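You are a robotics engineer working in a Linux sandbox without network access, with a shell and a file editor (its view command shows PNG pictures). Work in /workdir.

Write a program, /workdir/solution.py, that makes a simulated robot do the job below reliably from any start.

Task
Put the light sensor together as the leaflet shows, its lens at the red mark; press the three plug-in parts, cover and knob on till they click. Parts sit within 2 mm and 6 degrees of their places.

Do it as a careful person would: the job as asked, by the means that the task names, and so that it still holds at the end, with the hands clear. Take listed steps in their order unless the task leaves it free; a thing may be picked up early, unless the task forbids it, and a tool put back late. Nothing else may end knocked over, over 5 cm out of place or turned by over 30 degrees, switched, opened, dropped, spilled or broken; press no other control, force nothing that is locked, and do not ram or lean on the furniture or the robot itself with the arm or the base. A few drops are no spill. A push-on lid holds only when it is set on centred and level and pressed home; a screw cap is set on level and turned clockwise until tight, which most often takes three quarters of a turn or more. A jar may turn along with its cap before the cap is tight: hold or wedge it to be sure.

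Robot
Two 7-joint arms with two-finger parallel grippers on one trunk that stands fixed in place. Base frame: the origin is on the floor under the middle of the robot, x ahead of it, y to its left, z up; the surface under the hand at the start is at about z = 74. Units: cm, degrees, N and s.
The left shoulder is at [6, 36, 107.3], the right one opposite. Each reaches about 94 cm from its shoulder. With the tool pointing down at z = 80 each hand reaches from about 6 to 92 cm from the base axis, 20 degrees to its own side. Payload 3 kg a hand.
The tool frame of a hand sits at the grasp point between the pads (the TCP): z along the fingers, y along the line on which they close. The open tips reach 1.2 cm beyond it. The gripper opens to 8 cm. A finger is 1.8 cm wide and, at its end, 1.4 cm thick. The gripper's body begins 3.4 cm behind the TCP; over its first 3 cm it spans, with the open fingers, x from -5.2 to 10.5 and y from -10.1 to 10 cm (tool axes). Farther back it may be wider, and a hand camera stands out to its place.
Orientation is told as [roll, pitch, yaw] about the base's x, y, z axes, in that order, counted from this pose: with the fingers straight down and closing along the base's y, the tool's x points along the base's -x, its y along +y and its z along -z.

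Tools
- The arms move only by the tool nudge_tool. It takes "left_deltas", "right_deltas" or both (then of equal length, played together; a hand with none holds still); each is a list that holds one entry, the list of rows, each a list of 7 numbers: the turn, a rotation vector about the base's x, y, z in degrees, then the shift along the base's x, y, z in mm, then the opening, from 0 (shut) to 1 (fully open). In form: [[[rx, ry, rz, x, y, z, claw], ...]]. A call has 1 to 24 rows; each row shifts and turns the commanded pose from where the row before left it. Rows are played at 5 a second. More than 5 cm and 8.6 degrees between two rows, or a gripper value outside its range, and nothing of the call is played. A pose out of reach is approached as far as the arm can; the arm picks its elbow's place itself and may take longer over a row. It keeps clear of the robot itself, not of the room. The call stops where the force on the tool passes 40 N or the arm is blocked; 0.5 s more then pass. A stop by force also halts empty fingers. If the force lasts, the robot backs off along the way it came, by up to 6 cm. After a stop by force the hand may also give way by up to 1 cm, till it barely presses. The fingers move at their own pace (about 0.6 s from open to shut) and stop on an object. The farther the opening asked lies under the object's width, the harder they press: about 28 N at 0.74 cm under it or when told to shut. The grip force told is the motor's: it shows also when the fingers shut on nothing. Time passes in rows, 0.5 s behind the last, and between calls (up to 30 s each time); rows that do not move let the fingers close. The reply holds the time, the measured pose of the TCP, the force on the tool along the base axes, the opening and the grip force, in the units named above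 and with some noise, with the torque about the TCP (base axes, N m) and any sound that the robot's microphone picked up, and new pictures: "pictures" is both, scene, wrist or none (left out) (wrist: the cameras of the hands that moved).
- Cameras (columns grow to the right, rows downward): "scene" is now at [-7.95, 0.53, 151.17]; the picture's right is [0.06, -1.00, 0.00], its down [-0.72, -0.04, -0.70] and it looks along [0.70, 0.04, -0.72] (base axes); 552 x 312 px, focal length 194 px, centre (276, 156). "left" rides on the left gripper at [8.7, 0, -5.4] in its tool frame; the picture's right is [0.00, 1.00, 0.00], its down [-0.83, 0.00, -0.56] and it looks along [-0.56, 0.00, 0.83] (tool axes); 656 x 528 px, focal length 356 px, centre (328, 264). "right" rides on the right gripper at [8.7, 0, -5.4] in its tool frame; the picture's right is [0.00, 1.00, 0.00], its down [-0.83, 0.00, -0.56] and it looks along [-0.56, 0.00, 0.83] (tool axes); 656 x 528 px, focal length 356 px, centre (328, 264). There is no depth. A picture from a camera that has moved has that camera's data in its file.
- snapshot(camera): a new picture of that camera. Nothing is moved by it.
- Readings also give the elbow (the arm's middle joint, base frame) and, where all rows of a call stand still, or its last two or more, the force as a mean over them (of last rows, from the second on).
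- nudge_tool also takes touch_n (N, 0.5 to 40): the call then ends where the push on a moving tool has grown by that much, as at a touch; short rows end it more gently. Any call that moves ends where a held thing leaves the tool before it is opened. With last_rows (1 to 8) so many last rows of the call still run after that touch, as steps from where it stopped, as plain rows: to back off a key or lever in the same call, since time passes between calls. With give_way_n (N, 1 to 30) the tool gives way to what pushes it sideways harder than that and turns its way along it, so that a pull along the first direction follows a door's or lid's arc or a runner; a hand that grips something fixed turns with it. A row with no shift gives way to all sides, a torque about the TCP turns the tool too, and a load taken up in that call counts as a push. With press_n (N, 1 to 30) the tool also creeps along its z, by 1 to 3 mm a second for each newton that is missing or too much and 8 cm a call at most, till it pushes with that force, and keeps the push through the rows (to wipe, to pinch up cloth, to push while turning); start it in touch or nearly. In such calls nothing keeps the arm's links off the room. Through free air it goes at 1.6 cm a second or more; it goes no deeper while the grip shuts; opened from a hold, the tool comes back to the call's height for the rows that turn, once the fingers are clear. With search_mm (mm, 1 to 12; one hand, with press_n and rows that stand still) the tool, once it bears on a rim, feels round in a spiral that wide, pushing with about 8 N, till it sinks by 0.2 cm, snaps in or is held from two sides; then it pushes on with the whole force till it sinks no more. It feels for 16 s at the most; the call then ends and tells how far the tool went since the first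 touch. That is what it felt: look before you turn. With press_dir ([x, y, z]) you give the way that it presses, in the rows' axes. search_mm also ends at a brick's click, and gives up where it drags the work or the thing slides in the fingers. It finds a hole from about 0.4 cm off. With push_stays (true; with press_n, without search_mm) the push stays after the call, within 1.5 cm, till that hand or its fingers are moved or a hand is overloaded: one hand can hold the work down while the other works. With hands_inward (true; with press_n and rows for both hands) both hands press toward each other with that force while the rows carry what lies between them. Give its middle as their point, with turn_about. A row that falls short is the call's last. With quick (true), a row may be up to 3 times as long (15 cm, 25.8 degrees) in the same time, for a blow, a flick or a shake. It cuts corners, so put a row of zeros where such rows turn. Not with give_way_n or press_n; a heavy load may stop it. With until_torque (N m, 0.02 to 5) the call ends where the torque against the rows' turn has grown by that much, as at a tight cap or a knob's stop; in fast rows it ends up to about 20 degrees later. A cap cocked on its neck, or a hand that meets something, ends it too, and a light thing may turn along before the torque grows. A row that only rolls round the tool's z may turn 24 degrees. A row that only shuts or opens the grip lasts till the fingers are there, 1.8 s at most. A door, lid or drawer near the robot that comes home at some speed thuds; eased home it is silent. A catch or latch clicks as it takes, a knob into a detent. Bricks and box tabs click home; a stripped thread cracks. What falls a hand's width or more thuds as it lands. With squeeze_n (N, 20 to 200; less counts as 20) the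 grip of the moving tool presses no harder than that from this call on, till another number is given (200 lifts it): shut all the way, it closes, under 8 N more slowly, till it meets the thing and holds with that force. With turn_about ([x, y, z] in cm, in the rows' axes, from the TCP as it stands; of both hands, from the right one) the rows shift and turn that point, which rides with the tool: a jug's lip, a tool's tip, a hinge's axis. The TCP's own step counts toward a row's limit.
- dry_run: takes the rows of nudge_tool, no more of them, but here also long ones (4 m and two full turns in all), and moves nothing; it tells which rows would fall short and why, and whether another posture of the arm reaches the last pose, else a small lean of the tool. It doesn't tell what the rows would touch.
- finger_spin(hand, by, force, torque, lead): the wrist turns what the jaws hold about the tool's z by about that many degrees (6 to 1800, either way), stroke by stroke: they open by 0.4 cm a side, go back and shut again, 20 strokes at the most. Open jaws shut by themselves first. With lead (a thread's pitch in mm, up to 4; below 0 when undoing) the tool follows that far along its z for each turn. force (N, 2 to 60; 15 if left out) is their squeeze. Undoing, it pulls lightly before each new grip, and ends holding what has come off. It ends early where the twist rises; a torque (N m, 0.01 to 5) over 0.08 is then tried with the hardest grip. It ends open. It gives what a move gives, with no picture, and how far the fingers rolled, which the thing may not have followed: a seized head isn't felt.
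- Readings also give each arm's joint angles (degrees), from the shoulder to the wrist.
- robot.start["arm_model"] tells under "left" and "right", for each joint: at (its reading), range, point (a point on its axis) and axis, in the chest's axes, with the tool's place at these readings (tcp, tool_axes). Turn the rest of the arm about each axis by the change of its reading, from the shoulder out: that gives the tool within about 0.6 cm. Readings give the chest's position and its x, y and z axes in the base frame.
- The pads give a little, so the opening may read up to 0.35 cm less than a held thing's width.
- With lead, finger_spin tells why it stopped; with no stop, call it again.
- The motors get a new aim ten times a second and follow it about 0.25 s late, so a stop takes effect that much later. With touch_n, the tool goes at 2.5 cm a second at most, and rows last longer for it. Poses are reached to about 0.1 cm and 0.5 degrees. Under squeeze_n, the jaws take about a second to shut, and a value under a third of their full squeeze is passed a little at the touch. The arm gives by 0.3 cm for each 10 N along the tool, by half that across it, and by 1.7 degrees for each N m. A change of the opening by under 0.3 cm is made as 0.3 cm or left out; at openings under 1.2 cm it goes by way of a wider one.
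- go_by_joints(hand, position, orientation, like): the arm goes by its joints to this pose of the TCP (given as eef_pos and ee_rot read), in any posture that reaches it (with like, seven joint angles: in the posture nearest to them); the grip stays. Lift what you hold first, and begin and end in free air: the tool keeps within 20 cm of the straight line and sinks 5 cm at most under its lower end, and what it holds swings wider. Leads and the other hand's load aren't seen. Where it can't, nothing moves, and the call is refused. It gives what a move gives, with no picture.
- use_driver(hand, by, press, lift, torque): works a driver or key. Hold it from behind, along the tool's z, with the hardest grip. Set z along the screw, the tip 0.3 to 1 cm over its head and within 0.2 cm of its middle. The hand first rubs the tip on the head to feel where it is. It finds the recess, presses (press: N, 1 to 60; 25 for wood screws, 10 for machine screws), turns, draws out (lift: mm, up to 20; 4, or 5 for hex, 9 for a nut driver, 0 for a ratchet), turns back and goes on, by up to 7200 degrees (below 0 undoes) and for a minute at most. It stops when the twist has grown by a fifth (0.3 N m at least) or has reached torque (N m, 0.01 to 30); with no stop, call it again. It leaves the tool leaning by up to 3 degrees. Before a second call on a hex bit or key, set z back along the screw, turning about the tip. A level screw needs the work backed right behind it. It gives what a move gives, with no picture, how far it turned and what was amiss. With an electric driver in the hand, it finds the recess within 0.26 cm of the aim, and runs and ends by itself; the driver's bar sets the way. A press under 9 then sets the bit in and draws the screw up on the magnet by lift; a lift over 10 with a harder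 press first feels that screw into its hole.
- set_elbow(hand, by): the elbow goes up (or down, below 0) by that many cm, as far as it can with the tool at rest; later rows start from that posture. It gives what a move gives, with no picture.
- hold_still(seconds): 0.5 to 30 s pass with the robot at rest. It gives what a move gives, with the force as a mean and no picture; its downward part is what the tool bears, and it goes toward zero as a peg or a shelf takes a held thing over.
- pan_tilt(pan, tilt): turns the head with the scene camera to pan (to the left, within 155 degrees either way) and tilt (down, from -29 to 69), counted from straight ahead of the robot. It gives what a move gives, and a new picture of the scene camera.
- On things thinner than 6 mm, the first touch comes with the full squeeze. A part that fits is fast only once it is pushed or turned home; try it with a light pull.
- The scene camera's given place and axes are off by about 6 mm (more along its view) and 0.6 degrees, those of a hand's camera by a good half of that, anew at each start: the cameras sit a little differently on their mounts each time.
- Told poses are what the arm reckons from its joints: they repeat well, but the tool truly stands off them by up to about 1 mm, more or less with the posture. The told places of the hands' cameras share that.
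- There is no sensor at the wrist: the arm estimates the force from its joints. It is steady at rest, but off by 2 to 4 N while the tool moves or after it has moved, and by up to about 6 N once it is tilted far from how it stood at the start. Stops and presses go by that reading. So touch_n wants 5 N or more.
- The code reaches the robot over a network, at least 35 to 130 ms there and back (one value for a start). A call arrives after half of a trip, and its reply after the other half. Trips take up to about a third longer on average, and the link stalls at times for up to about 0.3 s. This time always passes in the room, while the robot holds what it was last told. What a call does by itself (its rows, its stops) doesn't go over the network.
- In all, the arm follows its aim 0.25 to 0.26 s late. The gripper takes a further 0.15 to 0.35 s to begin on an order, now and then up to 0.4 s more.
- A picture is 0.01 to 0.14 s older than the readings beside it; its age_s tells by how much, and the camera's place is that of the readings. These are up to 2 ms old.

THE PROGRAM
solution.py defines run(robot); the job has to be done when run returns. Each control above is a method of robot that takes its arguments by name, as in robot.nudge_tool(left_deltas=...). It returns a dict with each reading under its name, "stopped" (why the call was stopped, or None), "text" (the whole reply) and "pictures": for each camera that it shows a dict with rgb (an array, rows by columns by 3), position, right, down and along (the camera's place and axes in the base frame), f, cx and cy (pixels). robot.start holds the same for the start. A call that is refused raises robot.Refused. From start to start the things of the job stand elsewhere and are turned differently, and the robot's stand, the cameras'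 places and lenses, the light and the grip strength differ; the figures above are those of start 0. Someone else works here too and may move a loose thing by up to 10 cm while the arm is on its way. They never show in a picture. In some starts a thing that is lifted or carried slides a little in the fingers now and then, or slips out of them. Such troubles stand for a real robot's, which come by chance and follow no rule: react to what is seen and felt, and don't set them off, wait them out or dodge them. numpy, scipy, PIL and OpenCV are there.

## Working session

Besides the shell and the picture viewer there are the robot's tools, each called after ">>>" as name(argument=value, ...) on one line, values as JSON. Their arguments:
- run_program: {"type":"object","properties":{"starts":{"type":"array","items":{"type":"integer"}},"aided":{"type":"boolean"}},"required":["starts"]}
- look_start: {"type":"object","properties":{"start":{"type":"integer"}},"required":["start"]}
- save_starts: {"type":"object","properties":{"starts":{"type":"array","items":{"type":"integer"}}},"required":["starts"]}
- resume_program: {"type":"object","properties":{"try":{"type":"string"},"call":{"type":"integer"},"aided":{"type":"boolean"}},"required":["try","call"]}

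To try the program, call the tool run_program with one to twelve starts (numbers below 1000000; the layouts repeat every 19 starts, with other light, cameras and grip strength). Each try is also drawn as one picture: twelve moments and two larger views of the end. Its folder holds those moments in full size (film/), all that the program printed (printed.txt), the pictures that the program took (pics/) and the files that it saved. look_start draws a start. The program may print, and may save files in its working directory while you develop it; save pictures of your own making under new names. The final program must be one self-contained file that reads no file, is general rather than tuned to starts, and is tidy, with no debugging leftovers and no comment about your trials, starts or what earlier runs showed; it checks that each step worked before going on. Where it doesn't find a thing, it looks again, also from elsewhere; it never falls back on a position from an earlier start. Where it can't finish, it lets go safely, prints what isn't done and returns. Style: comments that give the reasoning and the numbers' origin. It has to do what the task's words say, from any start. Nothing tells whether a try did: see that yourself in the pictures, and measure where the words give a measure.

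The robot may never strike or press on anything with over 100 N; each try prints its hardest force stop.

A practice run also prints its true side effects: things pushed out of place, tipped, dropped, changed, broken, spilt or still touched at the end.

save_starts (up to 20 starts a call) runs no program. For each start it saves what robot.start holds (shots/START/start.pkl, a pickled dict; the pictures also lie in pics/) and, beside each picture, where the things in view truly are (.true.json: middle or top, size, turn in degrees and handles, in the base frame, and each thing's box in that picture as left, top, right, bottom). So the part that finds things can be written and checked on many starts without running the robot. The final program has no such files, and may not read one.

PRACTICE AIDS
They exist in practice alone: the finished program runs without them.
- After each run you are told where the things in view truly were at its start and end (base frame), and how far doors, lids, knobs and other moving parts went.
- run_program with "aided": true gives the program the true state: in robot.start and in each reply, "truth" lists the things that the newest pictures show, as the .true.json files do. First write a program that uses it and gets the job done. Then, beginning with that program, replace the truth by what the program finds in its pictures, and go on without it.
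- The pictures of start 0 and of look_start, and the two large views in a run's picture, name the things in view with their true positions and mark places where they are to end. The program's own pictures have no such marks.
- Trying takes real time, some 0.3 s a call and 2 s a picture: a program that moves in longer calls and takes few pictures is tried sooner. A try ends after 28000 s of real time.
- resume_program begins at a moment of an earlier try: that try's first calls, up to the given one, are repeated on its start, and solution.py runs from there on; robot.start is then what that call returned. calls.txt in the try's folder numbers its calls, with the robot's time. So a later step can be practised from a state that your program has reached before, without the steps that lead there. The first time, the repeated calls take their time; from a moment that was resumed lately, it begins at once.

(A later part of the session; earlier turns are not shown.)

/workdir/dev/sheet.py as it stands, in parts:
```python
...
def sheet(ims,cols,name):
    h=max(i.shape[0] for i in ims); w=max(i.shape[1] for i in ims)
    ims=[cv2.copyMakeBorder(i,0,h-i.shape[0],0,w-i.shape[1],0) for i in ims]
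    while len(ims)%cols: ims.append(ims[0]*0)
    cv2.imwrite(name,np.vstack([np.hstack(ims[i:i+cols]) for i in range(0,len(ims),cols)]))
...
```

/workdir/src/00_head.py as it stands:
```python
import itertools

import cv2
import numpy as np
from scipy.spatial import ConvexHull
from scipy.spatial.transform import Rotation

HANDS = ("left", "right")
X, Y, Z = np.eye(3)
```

>>> run_program(starts=[30,31,32,33,34,35,36,37], aided=true)

```text
start 30: the program ran to its end; ended at 61 s after 31 calls; force stops 0; side effects: none; picture: runs/007_start30/film.png
truly, at the start (base frame, cm): lens panel middle [74.3, 16.7, 75.2], turned 7.0 degrees; socket panel middle [78.1, 14.4, 75.7], turned -2.0 degrees; circuit board middle [65.3, 12.1, 76.9], turned -161.0 degrees; relay middle [74.2, 3.1, 75.5], turned -21.0 degrees; blade fuse middle [78.5, -22.8, 75.1], turned 37.0 degrees; terminal plug middle [78.3, -2.7, 75.3], turned 2.0 degrees; sensor cover middle [64.3, -21.2, 76.1], turned -103.0 degrees; trimmer knob middle [78.4, -14.1, 75.4], turned -177.0 degrees; yellow cloth middle [61.6, -47.9, 75.7], its own corners [[71.7, -45.4, 74.8], [69.6, -53.4, 74.1], [56.4, -51.5, 74.1], [56.7, -37.9, 74.1]], 29% lying open; sensor base middle [69.0, -1.0, 76.7], turned -90.0 degrees; sensor kit board middle [69.0, -1.0, 75.1], turned -90.0 degrees; grey t-shirt middle [65.7, 46.7, 78.4], its own corners (two of the hem, then the upper outer ends) [[66.6, 37.3, 74.4], [63.8, 47.8, 74.2], [78.6, 38.7, 75.2], [59.7, 39.8, 74.1]], the middle of its top edge [68.9, 57.8, 74.4], 12% lying open
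truly, at the end (base frame, cm): lens panel middle [74.3, 16.7, 75.2], turned 7.0 degrees; socket panel middle [78.1, 14.4, 75.7], turned -2.0 degrees; circuit board middle [65.3, 12.1, 76.9], turned -161.0 degrees; relay middle [74.2, 3.1, 75.5], turned -21.0 degrees; blade fuse middle [78.5, -22.8, 75.1], turned 37.0 degrees; terminal plug middle [78.3, -2.7, 75.3], turned 2.0 degrees; sensor cover middle [64.3, -21.2, 76.1], turned -103.0 degrees; trimmer knob middle [78.4, -14.1, 75.4], turned -177.0 degrees; grey t-shirt middle [65.7, 46.7, 78.4], its own corners (two of the hem, then the upper outer ends) [[66.6, 37.3, 74.4], [63.8, 47.8, 74.2], [78.6, 38.7, 75.2], [59.7, 39.8, 74.1]], the middle of its top edge [68.9, 57.8, 74.4], 12% lying open; yellow cloth middle [61.6, -47.9, 75.7], its own corners [[71.7, -45.4, 74.8], [69.6, -53.4, 74.1], [56.4, -51.5, 74.1], [56.7, -37.9, 74.1]], 29% lying open

start 31: the program ran to its end; ended at 60 s after 31 calls; force stops 0; side effects: none; picture: runs/007_start31/film.png
truly, at the start (base frame, cm): lens panel middle [76.7, 10.0, 75.2], turned 60.0 degrees; socket panel middle [65.0, 23.8, 76.5], turned -90.0 degrees; circuit board middle [75.0, 18.4, 77.6], turned -144.0 degrees; relay middle [67.0, 13.7, 75.5], turned 3.0 degrees; blade fuse middle [75.5, -2.3, 75.1], turned 138.0 degrees; terminal plug middle [81.7, -4.2, 74.5], turned -30.0 degrees; sensor cover middle [64.8, -15.9, 76.1], turned -146.0 degrees; trimmer knob middle [71.8, -6.3, 75.4], turned 124.0 degrees; sensor base middle [69.0, 4.0, 76.7], turned -90.0 degrees; yellow cloth middle [61.6, -42.9, 75.7], its own corners [[71.7, -40.4, 74.8], [69.6, -48.4, 74.1], [56.4, -46.5, 74.1], [56.7, -32.9, 74.1]], 29% lying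 open; sensor kit board middle [69.0, 4.0, 75.1], turned -90.0 degrees; grey t-shirt middle [65.7, 51.7, 78.4], its own corners (two of the hem, then the upper outer ends) [[66.5, 42.3, 74.4], [63.8, 52.8, 74.2], [78.6, 43.7, 75.2], [59.7, 44.8, 74.1]], the middle of its top edge [68.9, 62.8, 74.4], 12% lying open
truly, at the end (base frame, cm): lens panel middle [76.7, 10.0, 75.2], turned 60.0 degrees; socket panel middle [65.0, 23.8, 76.5], turned -90.0 degrees; circuit board middle [75.0, 18.4, 77.6], turned -144.0 degrees; relay middle [67.0, 13.7, 75.5], turned 3.0 degrees; blade fuse middle [75.5, -2.3, 75.1], turned 138.0 degrees; terminal plug middle [81.7, -4.2, 74.5], turned -30.0 degrees; sensor cover middle [64.8, -15.9, 76.1], turned -146.0 degrees; trimmer knob middle [71.8, -6.3, 75.4], turned 124.0 degrees; yellow cloth middle [61.6, -42.9, 75.7], its own corners [[71.7, -40.4, 74.8], [69.6, -48.4, 74.1], [56.4, -46.5, 74.1], [56.7, -32.9, 74.1]], 29% lying open; grey t-shirt middle [65.7, 51.7, 78.4], its own corners (two of the hem, then the upper outer ends) [[66.5, 42.3, 74.4], [63.8, 52.8, 74.2], [78.6, 43.7, 75.2], [59.7, 44.8, 74.1]], the middle of its top edge [68.9, 62.8, 74.4], 12% lying open

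start 32: the program ran to its end; ended at 60 s after 31 calls; force stops 0; side effects: none; picture: runs/007_start32/film.png
truly, at the start (base frame, cm): lens panel middle [78.5, 19.9, 76.5], turned -90.0 degrees; socket panel middle [71.1, 12.6, 75.7], turned -50.0 degrees; circuit board middle [78.5, 11.5, 77.7], turned -90.0 degrees; relay middle [81.1, -17.1, 75.5], turned -87.0 degrees; blade fuse middle [84.5, 8.3, 75.1], turned -16.0 degrees; terminal plug middle [76.1, -20.4, 75.3], turned -70.0 degrees; sensor cover middle [72.6, -14.0, 76.1], turned -15.0 degrees; trimmer knob middle [79.8, -5.8, 75.4], turned -124.0 degrees; grey t-shirt middle [70.7, 46.7, 78.4], its own corners (two of the hem, then the upper outer ends) [[71.6, 37.3, 74.4], [68.8, 47.8, 74.2], [83.6, 38.7, 75.2], [64.7, 39.8, 74.1]], the middle of its top edge [73.9, 57.8, 74.4], 12% lying open; sensor base middle [74.0, -1.0, 76.7], turned -90.0 degrees; yellow cloth middle [66.6, -47.9, 75.7], its own corners [[76.7, -45.4, 74.8], [74.6, -53.4, 74.1], [61.4, -51.5, 74.1], [61.7, -37.9, 74.1]], 29% lying open; sensor kit board middle [74.0, -1.0, 75.1], turned -90.0 degrees
truly, at the end (base frame, cm): lens panel middle [78.5, 19.9, 76.5], turned -90.0 degrees; socket panel middle [71.1, 12.6, 75.7], turned -50.0 degrees; circuit board middle [78.5, 11.5, 77.7], turned -90.0 degrees; relay middle [81.1, -17.1, 75.5], turned -87.0 degrees; blade fuse middle [84.5, 8.3, 75.1], turned -16.0 degrees; terminal plug middle [76.1, -20.4, 75.3], turned -70.0 degrees; sensor cover middle [72.6, -14.0, 76.1], turned -15.0 degrees; trimmer knob middle [79.8, -5.8, 75.4], turned -124.0 degrees; yellow cloth middle [66.6, -47.9, 75.7], its own corners [[76.7, -45.4, 74.8],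 [74.6, -53.4, 74.1], [61.4, -51.5, 74.1], [61.7, -37.9, 74.1]], 29% lying open; grey t-shirt middle [70.7, 46.7, 78.4], its own corners (two of the hem, then the upper outer ends) [[71.6, 37.3, 74.4], [68.8, 47.8, 74.2], [83.6, 38.7, 75.2], [64.7, 39.8, 74.1]], the middle of its top edge [73.9, 57.8, 74.4], 12% lying open

start 33: the program ran to its end; ended at 58 s after 31 calls; force stops 0; side effects: none; picture: runs/007_start33/film.png
truly, at the start (base frame, cm): lens panel middle [70.4, -2.2, 75.2], turned -140.0 degrees; socket panel middle [65.1, 13.8, 75.7], turned 23.0 degrees; circuit board middle [72.7, 14.5, 77.3], turned 174.0 degrees; relay middle [74.8, -12.0, 75.5], turned -142.0 degrees; blade fuse middle [69.6, -13.7, 75.1], turned -164.0 degrees; terminal plug middle [73.0, -15.5, 75.3], turned -79.0 degrees; sensor cover middle [59.6, -21.9, 76.1], turned -176.0 degrees; trimmer knob middle [69.7, 6.9, 75.4], turned 101.0 degrees; sensor base middle [64.0, -1.0, 76.7], turned -90.0 degrees; yellow cloth middle [56.6, -48.0, 75.7], its own corners [[66.7, -45.4, 74.8], [64.6, -53.5, 74.1], [51.4, -51.5, 74.1], [51.7, -37.9, 74.1]], 29% lying open; sensor kit board middle [64.0, -1.0, 75.1], turned -90.0 degrees; grey t-shirt middle [60.7, 46.7, 78.4], its own corners (two of the hem, then the upper outer ends) [[61.6, 37.3, 74.4], [58.8, 47.7, 74.2], [73.6, 38.6, 75.2], [54.8, 39.8, 74.1]], the middle of its top edge [64.0, 57.7, 74.4], 12% lying open; sensor leaflet middle [88.9, 1.1, 87.3], turned -92.0 degrees
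truly, at the end (base frame, cm): lens panel middle [70.4, -2.2, 75.2], turned -140.0 degrees; socket panel middle [65.1, 13.8, 75.7], turned 23.0 degrees; circuit board middle [72.7, 14.5, 77.3], turned 174.0 degrees; relay middle [74.8, -12.0, 75.5], turned -142.0 degrees; blade fuse middle [69.6, -13.7, 75.1], turned -164.0 degrees; terminal plug middle [73.0, -15.5, 75.3], turned -79.0 degrees; sensor cover middle [59.6, -21.9, 76.1], turned -176.0 degrees; trimmer knob middle [69.7, 6.9, 75.4], turned 101.0 degrees; grey t-shirt middle [60.7, 46.7, 78.4], its own corners (two of the hem, then the upper outer ends) [[61.6, 37.3, 74.4], [58.8, 47.7, 74.2], [73.6, 38.6, 75.2], [54.8, 39.8, 74.1]], the middle of its top edge [64.0, 57.7, 74.4], 12% lying open; yellow cloth middle [56.6, -48.0, 75.7], its own corners [[66.7, -45.4, 74.8], [64.6, -53.5, 74.1], [51.4, -51.5, 74.1], [51.7, -37.9, 74.1]], 29% lying open

start 34: the program ran to its end; ended at 58 s after 31 calls; force stops 0; side effects: none; picture: runs/007_start34/film.png
truly, at the start (base frame, cm): lens panel middle [79.7, -0.1, 75.2], turned -176.0 degrees; socket panel middle [65.0, 23.8, 76.5], turned -90.0 degrees; circuit board middle [68.2, 16.4, 76.9], turned 1.0 degrees; relay middle [82.0, 13.7, 74.7], turned -77.0 degrees; blade fuse middle [79.2, -5.2, 75.1], turned -80.0 degrees; terminal plug middle [79.7, 5.0, 75.3], turned -8.0 degrees; sensor cover middle [65.4, -12.1, 76.1], turned -116.0 degrees; trimmer knob middle [63.8, 11.3, 75.4], turned -166.0 degrees; sensor base middle [69.0, 4.0, 76.7], turned -90.0 degrees; sensor kit board middle [69.0, 4.0, 75.1], turned -90.0 degrees; yellow cloth middle [61.6, -42.9, 75.7], its own corners [[71.7, -40.4, 74.8], [69.6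, -48.4, 74.1], [56.4, -46.5, 74.1], [56.7, -32.9, 74.1]], 29% lying open; grey t-shirt middle [65.7, 51.7, 78.4], its own corners (two of the hem, then the upper outer ends) [[66.5, 42.3, 74.4], [63.8, 52.8, 74.2], [78.6, 43.7, 75.2], [59.7, 44.8, 74.1]], the middle of its top edge [68.9, 62.8, 74.4], 12% lying open; sensor leaflet middle [93.2, -1.1, 87.3], turned -90.0 degrees
truly, at the end (base frame, cm): lens panel middle [79.7, -0.1, 75.2], turned -176.0 degrees; socket panel middle [65.0, 23.8, 76.5], turned -90.0 degrees; circuit board middle [68.2, 16.4, 76.9], turned 1.0 degrees; relay middle [82.0, 13.7, 74.7], turned -77.0 degrees; blade fuse middle [79.2, -5.2, 75.1], turned -80.0 degrees; terminal plug middle [79.7, 5.0, 75.3], turned -8.0 degrees; sensor cover middle [65.4, -12.1, 76.1], turned -116.0 degrees; trimmer knob middle [63.8, 11.3, 75.4], turned -166.0 degrees; yellow cloth middle [61.6, -42.9, 75.7], its own corners [[71.7, -40.4, 74.8], [69.6, -48.4, 74.1], [56.4, -46.5, 74.1], [56.7, -32.9, 74.1]], 29% lying open; grey t-shirt middle [65.7, 51.7, 78.4], its own corners (two of the hem, then the upper outer ends) [[66.5, 42.3, 74.4], [63.8, 52.8, 74.2], [78.6, 43.7, 75.2], [59.7, 44.8, 74.1]], the middle of its top edge [68.9, 62.8, 74.4], 12% lying open

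start 35: the program ran to its end; ended at 59 s after 31 calls; force stops 0; side effects: none; picture: runs/007_start35/film.png
truly, at the start (base frame, cm): lens panel middle [63.7, 6.3, 75.2], turned 3.0 degrees; socket panel middle [79.4, 14.7, 75.7], turned -18.0 degrees; circuit board middle [73.5, 16.5, 77.7], turned -90.0 degrees; relay middle [66.6, -6.9, 75.5], turned 104.0 degrees; blade fuse middle [73.8, -2.8, 75.1], turned 52.0 degrees; terminal plug middle [81.2, 0.8, 74.9], turned 16.0 degrees; sensor cover middle [65.9, -16.6, 76.1], turned 71.0 degrees; trimmer knob middle [75.2, 9.1, 75.4], turned -73.0 degrees; grey t-shirt middle [65.7, 51.7, 78.4], its own corners (two of the hem, then the upper outer ends) [[66.5, 42.3, 74.4], [63.8, 52.8, 74.2], [78.6, 43.7, 75.2], [59.7, 44.8, 74.1]], the middle of its top edge [68.9, 62.8, 74.4], 12% lying open; yellow cloth middle [61.6, -42.9, 75.7], its own corners [[71.7, -40.4, 74.8], [69.6, -48.4, 74.1], [56.4, -46.5, 74.1], [56.7, -32.9, 74.1]], 29% lying open; sensor base middle [69.0, 4.0, 76.7], turned -90.0 degrees; sensor kit board middle [69.0, 4.0, 75.1], turned -90.0 degrees; sensor leaflet middle [96.2, 7.6, 87.3], turned -87.0 degrees
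truly, at the end (base frame, cm): lens panel middle [63.7, 6.3, 75.2], turned 3.0 degrees; socket panel middle [79.4, 14.7, 75.7], turned -18.0 degrees; circuit board middle [73.5, 16.5, 77.7], turned -90.0 degrees; relay middle [66.6, -6.9, 75.5], turned 104.0 degrees; blade fuse middle [73.8, -2.8, 75.1], turned 52.0 degrees; terminal plug middle [81.2, 0.8, 74.9], turned 16.0 degrees; sensor cover middle [65.9, -16.6, 76.1], turned 71.0 degrees; trimmer knob middle [75.2, 9.1, 75.4], turned -73.0 degrees; yellow cloth middle [61.6, -42.9, 75.7], its own corners [[71.7, -40.4, 74.8], [69.6, -48.4, 74.1], [56.4, -46.5, 74.1], [56.7, -32.9, 74.1]], 29% lying open; grey t-shirt middle [65.7, 51.7, 78.4], its own corners (two of the hem, then the upper outer ends) [[66.5, 42.3, 74.4], [63.8, 52.8, 74.2], [78.6, 43.7, 75.2], [59.7, 44.8, 74.1]], the middle of its top edge [68.9, 62.8, 74.4], 12% lying open

start 36: the program ran to its end; ended at 57 s after 31 calls; force stops 0; side effects: none; picture: runs/007_start36/film.png
truly, at the start (base frame, cm): lens panel middle [73.9, 8.3, 75.2], turned -178.0 degrees; socket panel middle [71.5, -3.4, 75.7], turned -61.0 degrees; circuit board middle [65.3, 16.6, 77.4], turned -117.0 degrees; relay middle [71.2, -6.8, 75.5], turned 127.0 degrees; blade fuse middle [73.3, -14.2, 75.1], turned 177.0 degrees; terminal plug middle [76.3, -12.8, 74.5], turned -160.0 degrees; sensor cover middle [59.9, -9.9, 76.1], turned -129.0 degrees; trimmer knob middle [58.8, 22.5, 75.4], turned 11.0 degrees; sensor base middle [64.0, 4.0, 76.7], turned -90.0 degrees; sensor kit board middle [64.0, 4.0, 75.1], turned -90.0 degrees; yellow cloth middle [56.6, -42.9, 75.7], its own corners [[66.7, -40.4, 74.8], [64.6, -48.4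, 74.1], [51.4, -46.5, 74.1], [51.7, -32.9, 74.1]], 29% lying open; grey t-shirt middle [60.7, 51.7, 78.4], its own corners (two of the hem, then the upper outer ends) [[61.5, 42.3, 74.4], [58.8, 52.8, 74.2], [73.6, 43.7, 75.2], [54.7, 44.8, 74.1]], the middle of its top edge [63.9, 62.8, 74.4], 12% lying open; sensor leaflet middle [89.9, 8.3, 87.3], turned -93.0 degrees
truly, at the end (base frame, cm): lens panel middle [73.9, 8.3, 75.2], turned -178.0 degrees; socket panel middle [71.5, -3.4, 75.7], turned -61.0 degrees; circuit board middle [65.3, 16.6, 77.4], turned -117.0 degrees; relay middle [71.2, -6.8, 75.5], turned 127.0 degrees; blade fuse middle [73.3, -14.2, 75.1], turned 177.0 degrees; terminal plug middle [76.3, -12.8, 74.5], turned -160.0 degrees; sensor cover middle [59.9, -9.9, 76.1], turned -129.0 degrees; trimmer knob middle [58.8, 22.5, 75.4], turned 11.0 degrees; yellow cloth middle [56.6, -42.9, 75.7], its own corners [[66.7, -40.4, 74.8], [64.6, -48.4, 74.1], [51.4, -46.5, 74.1], [51.7, -32.9, 74.1]], 29% lying open; grey t-shirt middle [60.7, 51.7, 78.4], its own corners (two of the hem, then the upper outer ends) [[61.5, 42.3, 74.4], [58.8, 52.8, 74.2], [73.6, 43.7, 75.2], [54.7, 44.8, 74.1]], the middle of its top edge [63.9, 62.8, 74.4], 12% lying open

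start 37: the program ran to its end; ended at 58 s after 31 calls; force stops 0; side effects: none; picture: runs/007_start37/film.png
truly, at the start (base frame, cm): lens panel middle [62.1, 15.9, 75.2], turned 32.0 degrees; socket panel middle [78.6, 19.7, 75.0], turned -177.0 degrees; circuit board middle [68.5, 11.5, 77.7], turned -90.0 degrees; relay middle [71.9, 0.4, 75.5], turned -47.0 degrees; blade fuse middle [72.1, -15.5, 75.1], turned -78.0 degrees; terminal plug middle [68.4, -9.1, 75.3], turned -11.0 degrees; sensor cover middle [59.1, -19.5, 76.1], turned 94.0 degrees; trimmer knob middle [61.8, 7.9, 75.4], turned 169.0 degrees; grey t-shirt middle [60.7, 46.7, 78.4], its own corners (two of the hem, then the upper outer ends) [[61.6, 37.3, 74.4], [58.8, 47.8, 74.2], [73.6, 38.7, 75.2], [54.7, 39.8, 74.1]], the middle of its top edge [63.9, 57.8, 74.4], 12% lying open; sensor base middle [64.0, -1.0, 76.7], turned -90.0 degrees; sensor kit board middle [64.0, -1.0, 75.1], turned -90.0 degrees; yellow cloth middle [56.6, -47.9, 75.7], its own corners [[66.7, -45.4, 74.8], [64.6, -53.4, 74.1], [51.4, -51.5, 74.1], [51.7, -37.9, 74.1]], 29% lying open
truly, at the end (base frame, cm): lens panel middle [62.1, 15.9, 75.2], turned 32.0 degrees; socket panel middle [78.6, 19.7, 75.0], turned -177.0 degrees; circuit board middle [68.5, 11.5, 77.7], turned -90.0 degrees; relay middle [71.9, 0.4, 75.5], turned -47.0 degrees; blade fuse middle [72.1, -15.5, 75.1], turned -78.0 degrees; terminal plug middle [68.4, -9.1, 75.3], turned -11.0 degrees; sensor cover middle [59.1, -19.5, 76.1], turned 94.0 degrees; trimmer knob middle [61.8, 7.9, 75.4], turned 169.0 degrees; grey t-shirt middle [60.7, 46.7, 78.4], its own corners (two of the hem, then the upper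 outer ends) [[61.6, 37.3, 74.4], [58.8, 47.8, 74.2], [73.6, 38.7, 75.2], [54.7, 39.8, 74.1]], the middle of its top edge [63.9, 57.8, 74.4], 12% lying open; yellow cloth middle [56.6, -47.9, 75.7], its own corners [[66.7, -45.4, 74.8], [64.6, -53.4, 74.1], [51.4, -51.5, 74.1], [51.7, -37.9, 74.1]], 29% lying open
```

```bash
cd /workdir && du -sh runs && df -h . | tail -1 && cat dev/sheet.py && cat dev/fit0.py && python - <<'E'
import pickle,json
log=pickle.load(open('runs/007_start30/log.pkl','rb'))
for p in log: print(p['tag'],p['cam'],p['rgb'].shape,[k for k in p if k not in('rgb','reading')] if p is log[0] else '')
print(json.dumps(log[3]['reading']['truth'][0]))
print(json.dumps(log[3]['reading']['truth'][1]))
print(log[3]['reading']['text'])
E
```

```text
552M	runs
/dev/vda        252G  2.0G   80G   3% /
import sys,cv2,pickle,numpy as np
def sheet(ims,cols,name):
    h=max(i.shape[0] for i in ims); w=max(i.shape[1] for i in ims)
    ims=[cv2.copyMakeBorder(i,0,h-i.shape[0],0,w-i.shape[1],0) for i in ims]
    while len(ims)%cols: ims.append(ims[0]*0)
    cv2.imwrite(name,np.vstack([np.hstack(ims[i:i+cols]) for i in range(0,len(ims),cols)]))
def proj(p,P):
    q=np.asarray(P,float)-p['position']; z=q@p['along']
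    return np.stack([q@p['right']/z*p['f']+p['cx'],q@p['down']/z*p['f']+p['cy']],-1)
def crop(p,P,w,h,k,gamma=0.75):
    u,v=proj(p,P); M=np.array([[-k,0,k*u+w/2],[0,-k,k*v+h/2]],float)
    im=cv2.warpAffine(p['rgb'],M,(w,h),flags=cv2.INTER_CUBIC)[...,::-1]
    return (255*(im/255.)**gamma).astype('u1')
import sys,pickle; sys.path.insert(0,'dev')
exec(open('src/00_head.py').read()); exec(open('src/10_geometry.py').read())
from sheet import sheet
np.set_printoptions(precision=3,suppress=True,linewidth=200)
class V:
    def __init__(s,p,cal):
        s.p=p; s.hand=p['cam']; s.told=pose(p['position'],Rotation.from_matrix(np.array([p['right'],p['down'],p['along']]).T).as_matrix())
        s.camera=s.told@pose(cal[:3],Rotation.from_rotvec(cal[3:],degrees=True).as_matrix()); s.f=p['f']; s.c=np.array([p['cx'],p['cy']])-.5
        s.img=cv2.GaussianBlur(p['rgb'].astype('f4'),(0,0),.6)
    def proj(s,P):
        q=apply(inverse(s.camera),P); return q[:,:2]/q[:,2:]*s.f+s.c
def visible(sh,T,v,others=()):
    eye=apply(inverse(T),v.camera[:3,3]); ray=unit(eye-sh.edge_points); a,b=sh.edge_normals
    fa,fb=(a*ray).sum(1),(b*ray).sum(1); sil=(fa>0)!=(fb>0)
    idx=np.flatnonzero(sil|((fa>.12)&(fb>.12)&sh.edge_sharp))
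    P=apply(T,sh.edge_points[idx]); uv=v.proj(P); z=apply(inverse(v.camera),P)[:,2]
    ok=(z>2)&(uv>6).all(1)&(uv<[650,522]).all(1)
    idx=idx[ok]; idx=idx[~sh.hides(sh.edge_points[idx],eye)]
    for o,To in others:
        Ti=inverse(To); idx=idx[~o.hides(apply(Ti@T,sh.edge_points[idx]),apply(Ti,v.camera[:3,3]),-.05)]
    m=unit(np.cross(sh.edge_ways[idx],ray[idx])); s=a[idx]+b[idx]; m*=np.sign((m*s).sum(1))[:,None]
    off=sh.edge_rounding[idx]*(np.where(sil[idx,None],m,unit(s))-s)
    return idx,off,m,sil[idx]
def profile(v,P,W,M,reach):
    uv=v.proj(P); t=unit(v.proj(P+.01*W)-uv); n=t[:,::-1]*[1,-1]; n*=np.sign(((v.proj(P+.01*M)-uv)*n).sum(1))[:,None]
    s=np.arange(-reach-1,reach+1.01,.5); acc=0
    for k in(-1.5,0,1.5):
        g=(uv[:,None]+s[None,:,None]*n[:,None]+k*t[:,None]).astype('f4'); acc=acc+cv2.remap(v.img,g[...,0],g[...,1],cv2.INTER_CUBIC,borderMode=cv2.BORDER_REPLICATE)/3
    g=np.linalg.norm(acc[:,2:]-acc[:,:-2],axis=2); s=s[1:-1]
    pk=(g[:,1:-1]>=g[:,:-2])&(g[:,1:-1]>g[:,2:]); sub=.25*(g[:,:-2]-g[:,2:])/(g[:,:-2]-2*g[:,1:-1]+g[:,2:]-1e-6)
    return uv,n,s[1:-1]+sub*pk,np.where(pk,g[:,1:-1],0)
def measure(build,par,free,T,views,others=(),sig=(4,2.5,1.5,1,.7,.7),view_sd=(.05,.05),pose_sd=(1,10),spacing=.12):
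    par=dict(par); p0=dict(par); nv=len(views); nf=len(free); cams=[v.camera.copy() for v in views]; x=np.zeros(6*nv)
    T0=T.copy(); xt=np.zeros(6)
    for sg in sig:
        sh=Shape(build(par),spacing); R=sh.edge_rows; ia,ib=R[:,0].astype(int),R[:,1].astype(int); D=[]
        for k in free:
            c=np.vstack([s.corners for s in build({**par,k:par[k]+1e-3})]); D.append((c[ia]+R[:,2:3]*(c[ib]-c[ia])-sh.edge_points)/1e-3)
        D=np.stack(D,2) if nf else np.zeros((len(R),3,0))
        n=nf+6+6*nv; H=np.zeros((n,n)); g=np.zeros(n); rs=[]
        for i,v in enumerate(views):
            idx,off,m,sil=visible(sh,T,v,others(v) if callable(others) else others)
            if len(idx)<3: continue
            P=apply(T,sh.edge_points[idx]+off); uv,nn,s,st=profile(v,P,sh.edge_ways[idx]@T[:3,:3].T,m@T[:3,:3].T,int(2.5*sg+1))
            w=np.minimum(st,25)**2*np.exp(-s**2/2/sg**2); tot=w.sum(1); r=(w*s).sum(1)/(tot+1e-9); wt=tot/(tot+25)*np.where(sil,1,.5)/(1+(r/sg)**2)
            q=apply(inverse(v.camera),P); gq=np.c_[nn*v.f/q[:,2:],-(nn*q[:,:2]).sum(1)*v.f/q[:,2]**2]; gw=gq@v.camera[:3,:3].T
            J=np.zeros((len(r),n)); J[:,:nf]=np.einsum('ni,nik->nk',gw@T[:3,:3],D[idx]); J[:,nf:nf+3]=gw; J[:,nf+3:nf+6]=np.cross(P-T[:3,3],gw)
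            J[:,nf+6+6*i:nf+12+6*i]=-np.c_[gq,np.cross(q,gq)]
            H+=J.T@(J*wt[:,None]); g+=J.T@(wt*r); rs.append(r[wt>.3])
        pr=np.r_[[1/.1**2]*nf,np.repeat([1/pose_sd[0]**2,1/np.radians(pose_sd[1])**2],3),np.tile(np.repeat([1/view_sd[0]**2,1/np.radians(view_sd[1])**2],3),nv)]*3
        cur=np.r_[[par[k]-p0[k] for k in free],xt,x]
        d=np.linalg.solve(H+np.diag(pr),g-pr*cur)
        for k,dd in zip(free,d): par[k]+=dd
        xt+=d[nf:nf+6]; T=pose(T[:3,3]+d[nf:nf+3],Rotation.from_rotvec(d[nf+3:nf+6]).as_matrix()@T[:3,:3]); x+=d[nf+6:]
        for i,v in enumerate(views): v.camera=cams[i]@pose(x[6*i:6*i+3],Rotation.from_rotvec(x[6*i+3:6*i+6]).as_matrix())
    sd=np.sqrt(np.diag(np.linalg.inv(H+np.diag(pr))))
    print('res',np.median(abs(np.concatenate(rs))).round(2),T[:3,3],Rotation.from_matrix(T[:3,:3]).as_euler('xyz',degrees=True),' '.join(f'{k}={par[k]:.3f}({s:.3f})' for k,s in zip(free,sd)))
    return par,T
def overlay(v,sh,T,w,h,k,others=(),centre=None):
    u=v.proj(apply(T,[sh.middle if centre is None else centre]))[0]; M=np.array([[-k,0,k*u[0]+w/2],[0,-k,k*u[1]+h/2]])
    im=cv2.warpAffine(v.p['rgb'],M,(w,h),flags=cv2.INTER_CUBIC)[...,::-1]; im=(255*(im/255.)**.7).astype('u1')
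    idx,off,m,sil=visible(sh,T,v,others)
    for p,s in zip(v.proj(apply(T,sh.edge_points[idx]+off))@M[:,:2].T+M[:,2],sil): cv2.circle(im,tuple((p*8).astype(int)),8,(255,0,255) if s else (0,255,255),-1,cv2.LINE_AA,3)
    return im
start scene (312, 552, 3) ['position', 'right', 'down', 'along', 'f', 'cx', 'cy', 'age_s', 'tag', 'cam']
start right (528, 656, 3) 
start left (528, 656, 3) 
survey left (528, 656, 3) 
survey left (528, 656, 3) 
survey left (528, 656, 3) 
survey left (528, 656, 3) 
base left (528, 656, 3) 
side left (528, 656, 3) 
survey right (528, 656, 3) 
survey right (528, 656, 3) 
survey right (528, 656, 3) 
survey right (528, 656, 3) 
base right (528, 656, 3) 
side right (528, 656, 3) 
{"name": "lens panel", "centre": [74.3, 16.7, 75.2], "size": [0.9, 3.9, 3.4], "yaw": 7.0, "tilt": 90, "foot_top_z": [74.8, 75.7]}
{"name": "socket panel", "centre": [78.1, 14.4, 75.7], "size": [1.6, 3.9, 3.4], "yaw": -2.0, "tilt": 41, "foot_top_z": [73.9, 77.5]}
t: 5.2
left_eef_pos: [70.17, 5.91, 90.01]
left_ee_rot: [0.1, 0.0, 70.0]
left_force: [-0.8, 0.5, -2.1]
left_mean force: [-0.92, 0.54, -1.98]
left_moment: [-0.32, -0.18, -0.07]
left_grip_width: 8.0
left_grip_force: 0.0
left_joint angles: [44.1, 41.6, -24.0, 86.8, 19.1, 55.8, 84.7]
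left_elbow: [27.41, 19.92, 125.9]
right_eef_pos: [41.99, -30.0, 105.98]
right_ee_rot: [0.1, 0.0, 0.1]
right_force: [1.4, -0.6, 0.4]
right_mean force: [1.4, -0.55, 0.48]
right_moment: [0.13, 0.19, -0.09]
right_grip_width: 8.0
right_grip_force: 0.1
right_joint angles: [5.9, -32.1, 3.4, 151.6, 2.2, 60.4, 7.6]
right_elbow: [-3.79, -36.48, 138.5]
left joints allow a turn about the tool's z of: [320.0, -40.0]
chest position: [0.02, 0.02, 107.3]
chest axes: [[1.0, 0.0, 0.0], [0.0, 1.0, 0.0], [0.0, 0.0, 1.0]]
head pan, tilt: [-9.1, 45.7]
```

```bash
cd /workdir && cat > dev/data.py <<'E'
import glob,pickle
def load(s):
    f=sorted(glob.glob(f'/workdir/runs/00[5-7]_start{s}/log.pkl'))[0]
    return pickle.load(open(f,'rb'))
STARTS=list(range(19,38))
E
python - <<'E'
import sys; sys.path.insert(0,'dev')
from data import *; from sheet import *
log=load(33)
sheet([p['rgb'][::-1,::-1,::-1] for p in [log[i] for i in (3,4,5,6,7,8)]],3,'v/a.png')
E
```

```text
(no output)
```

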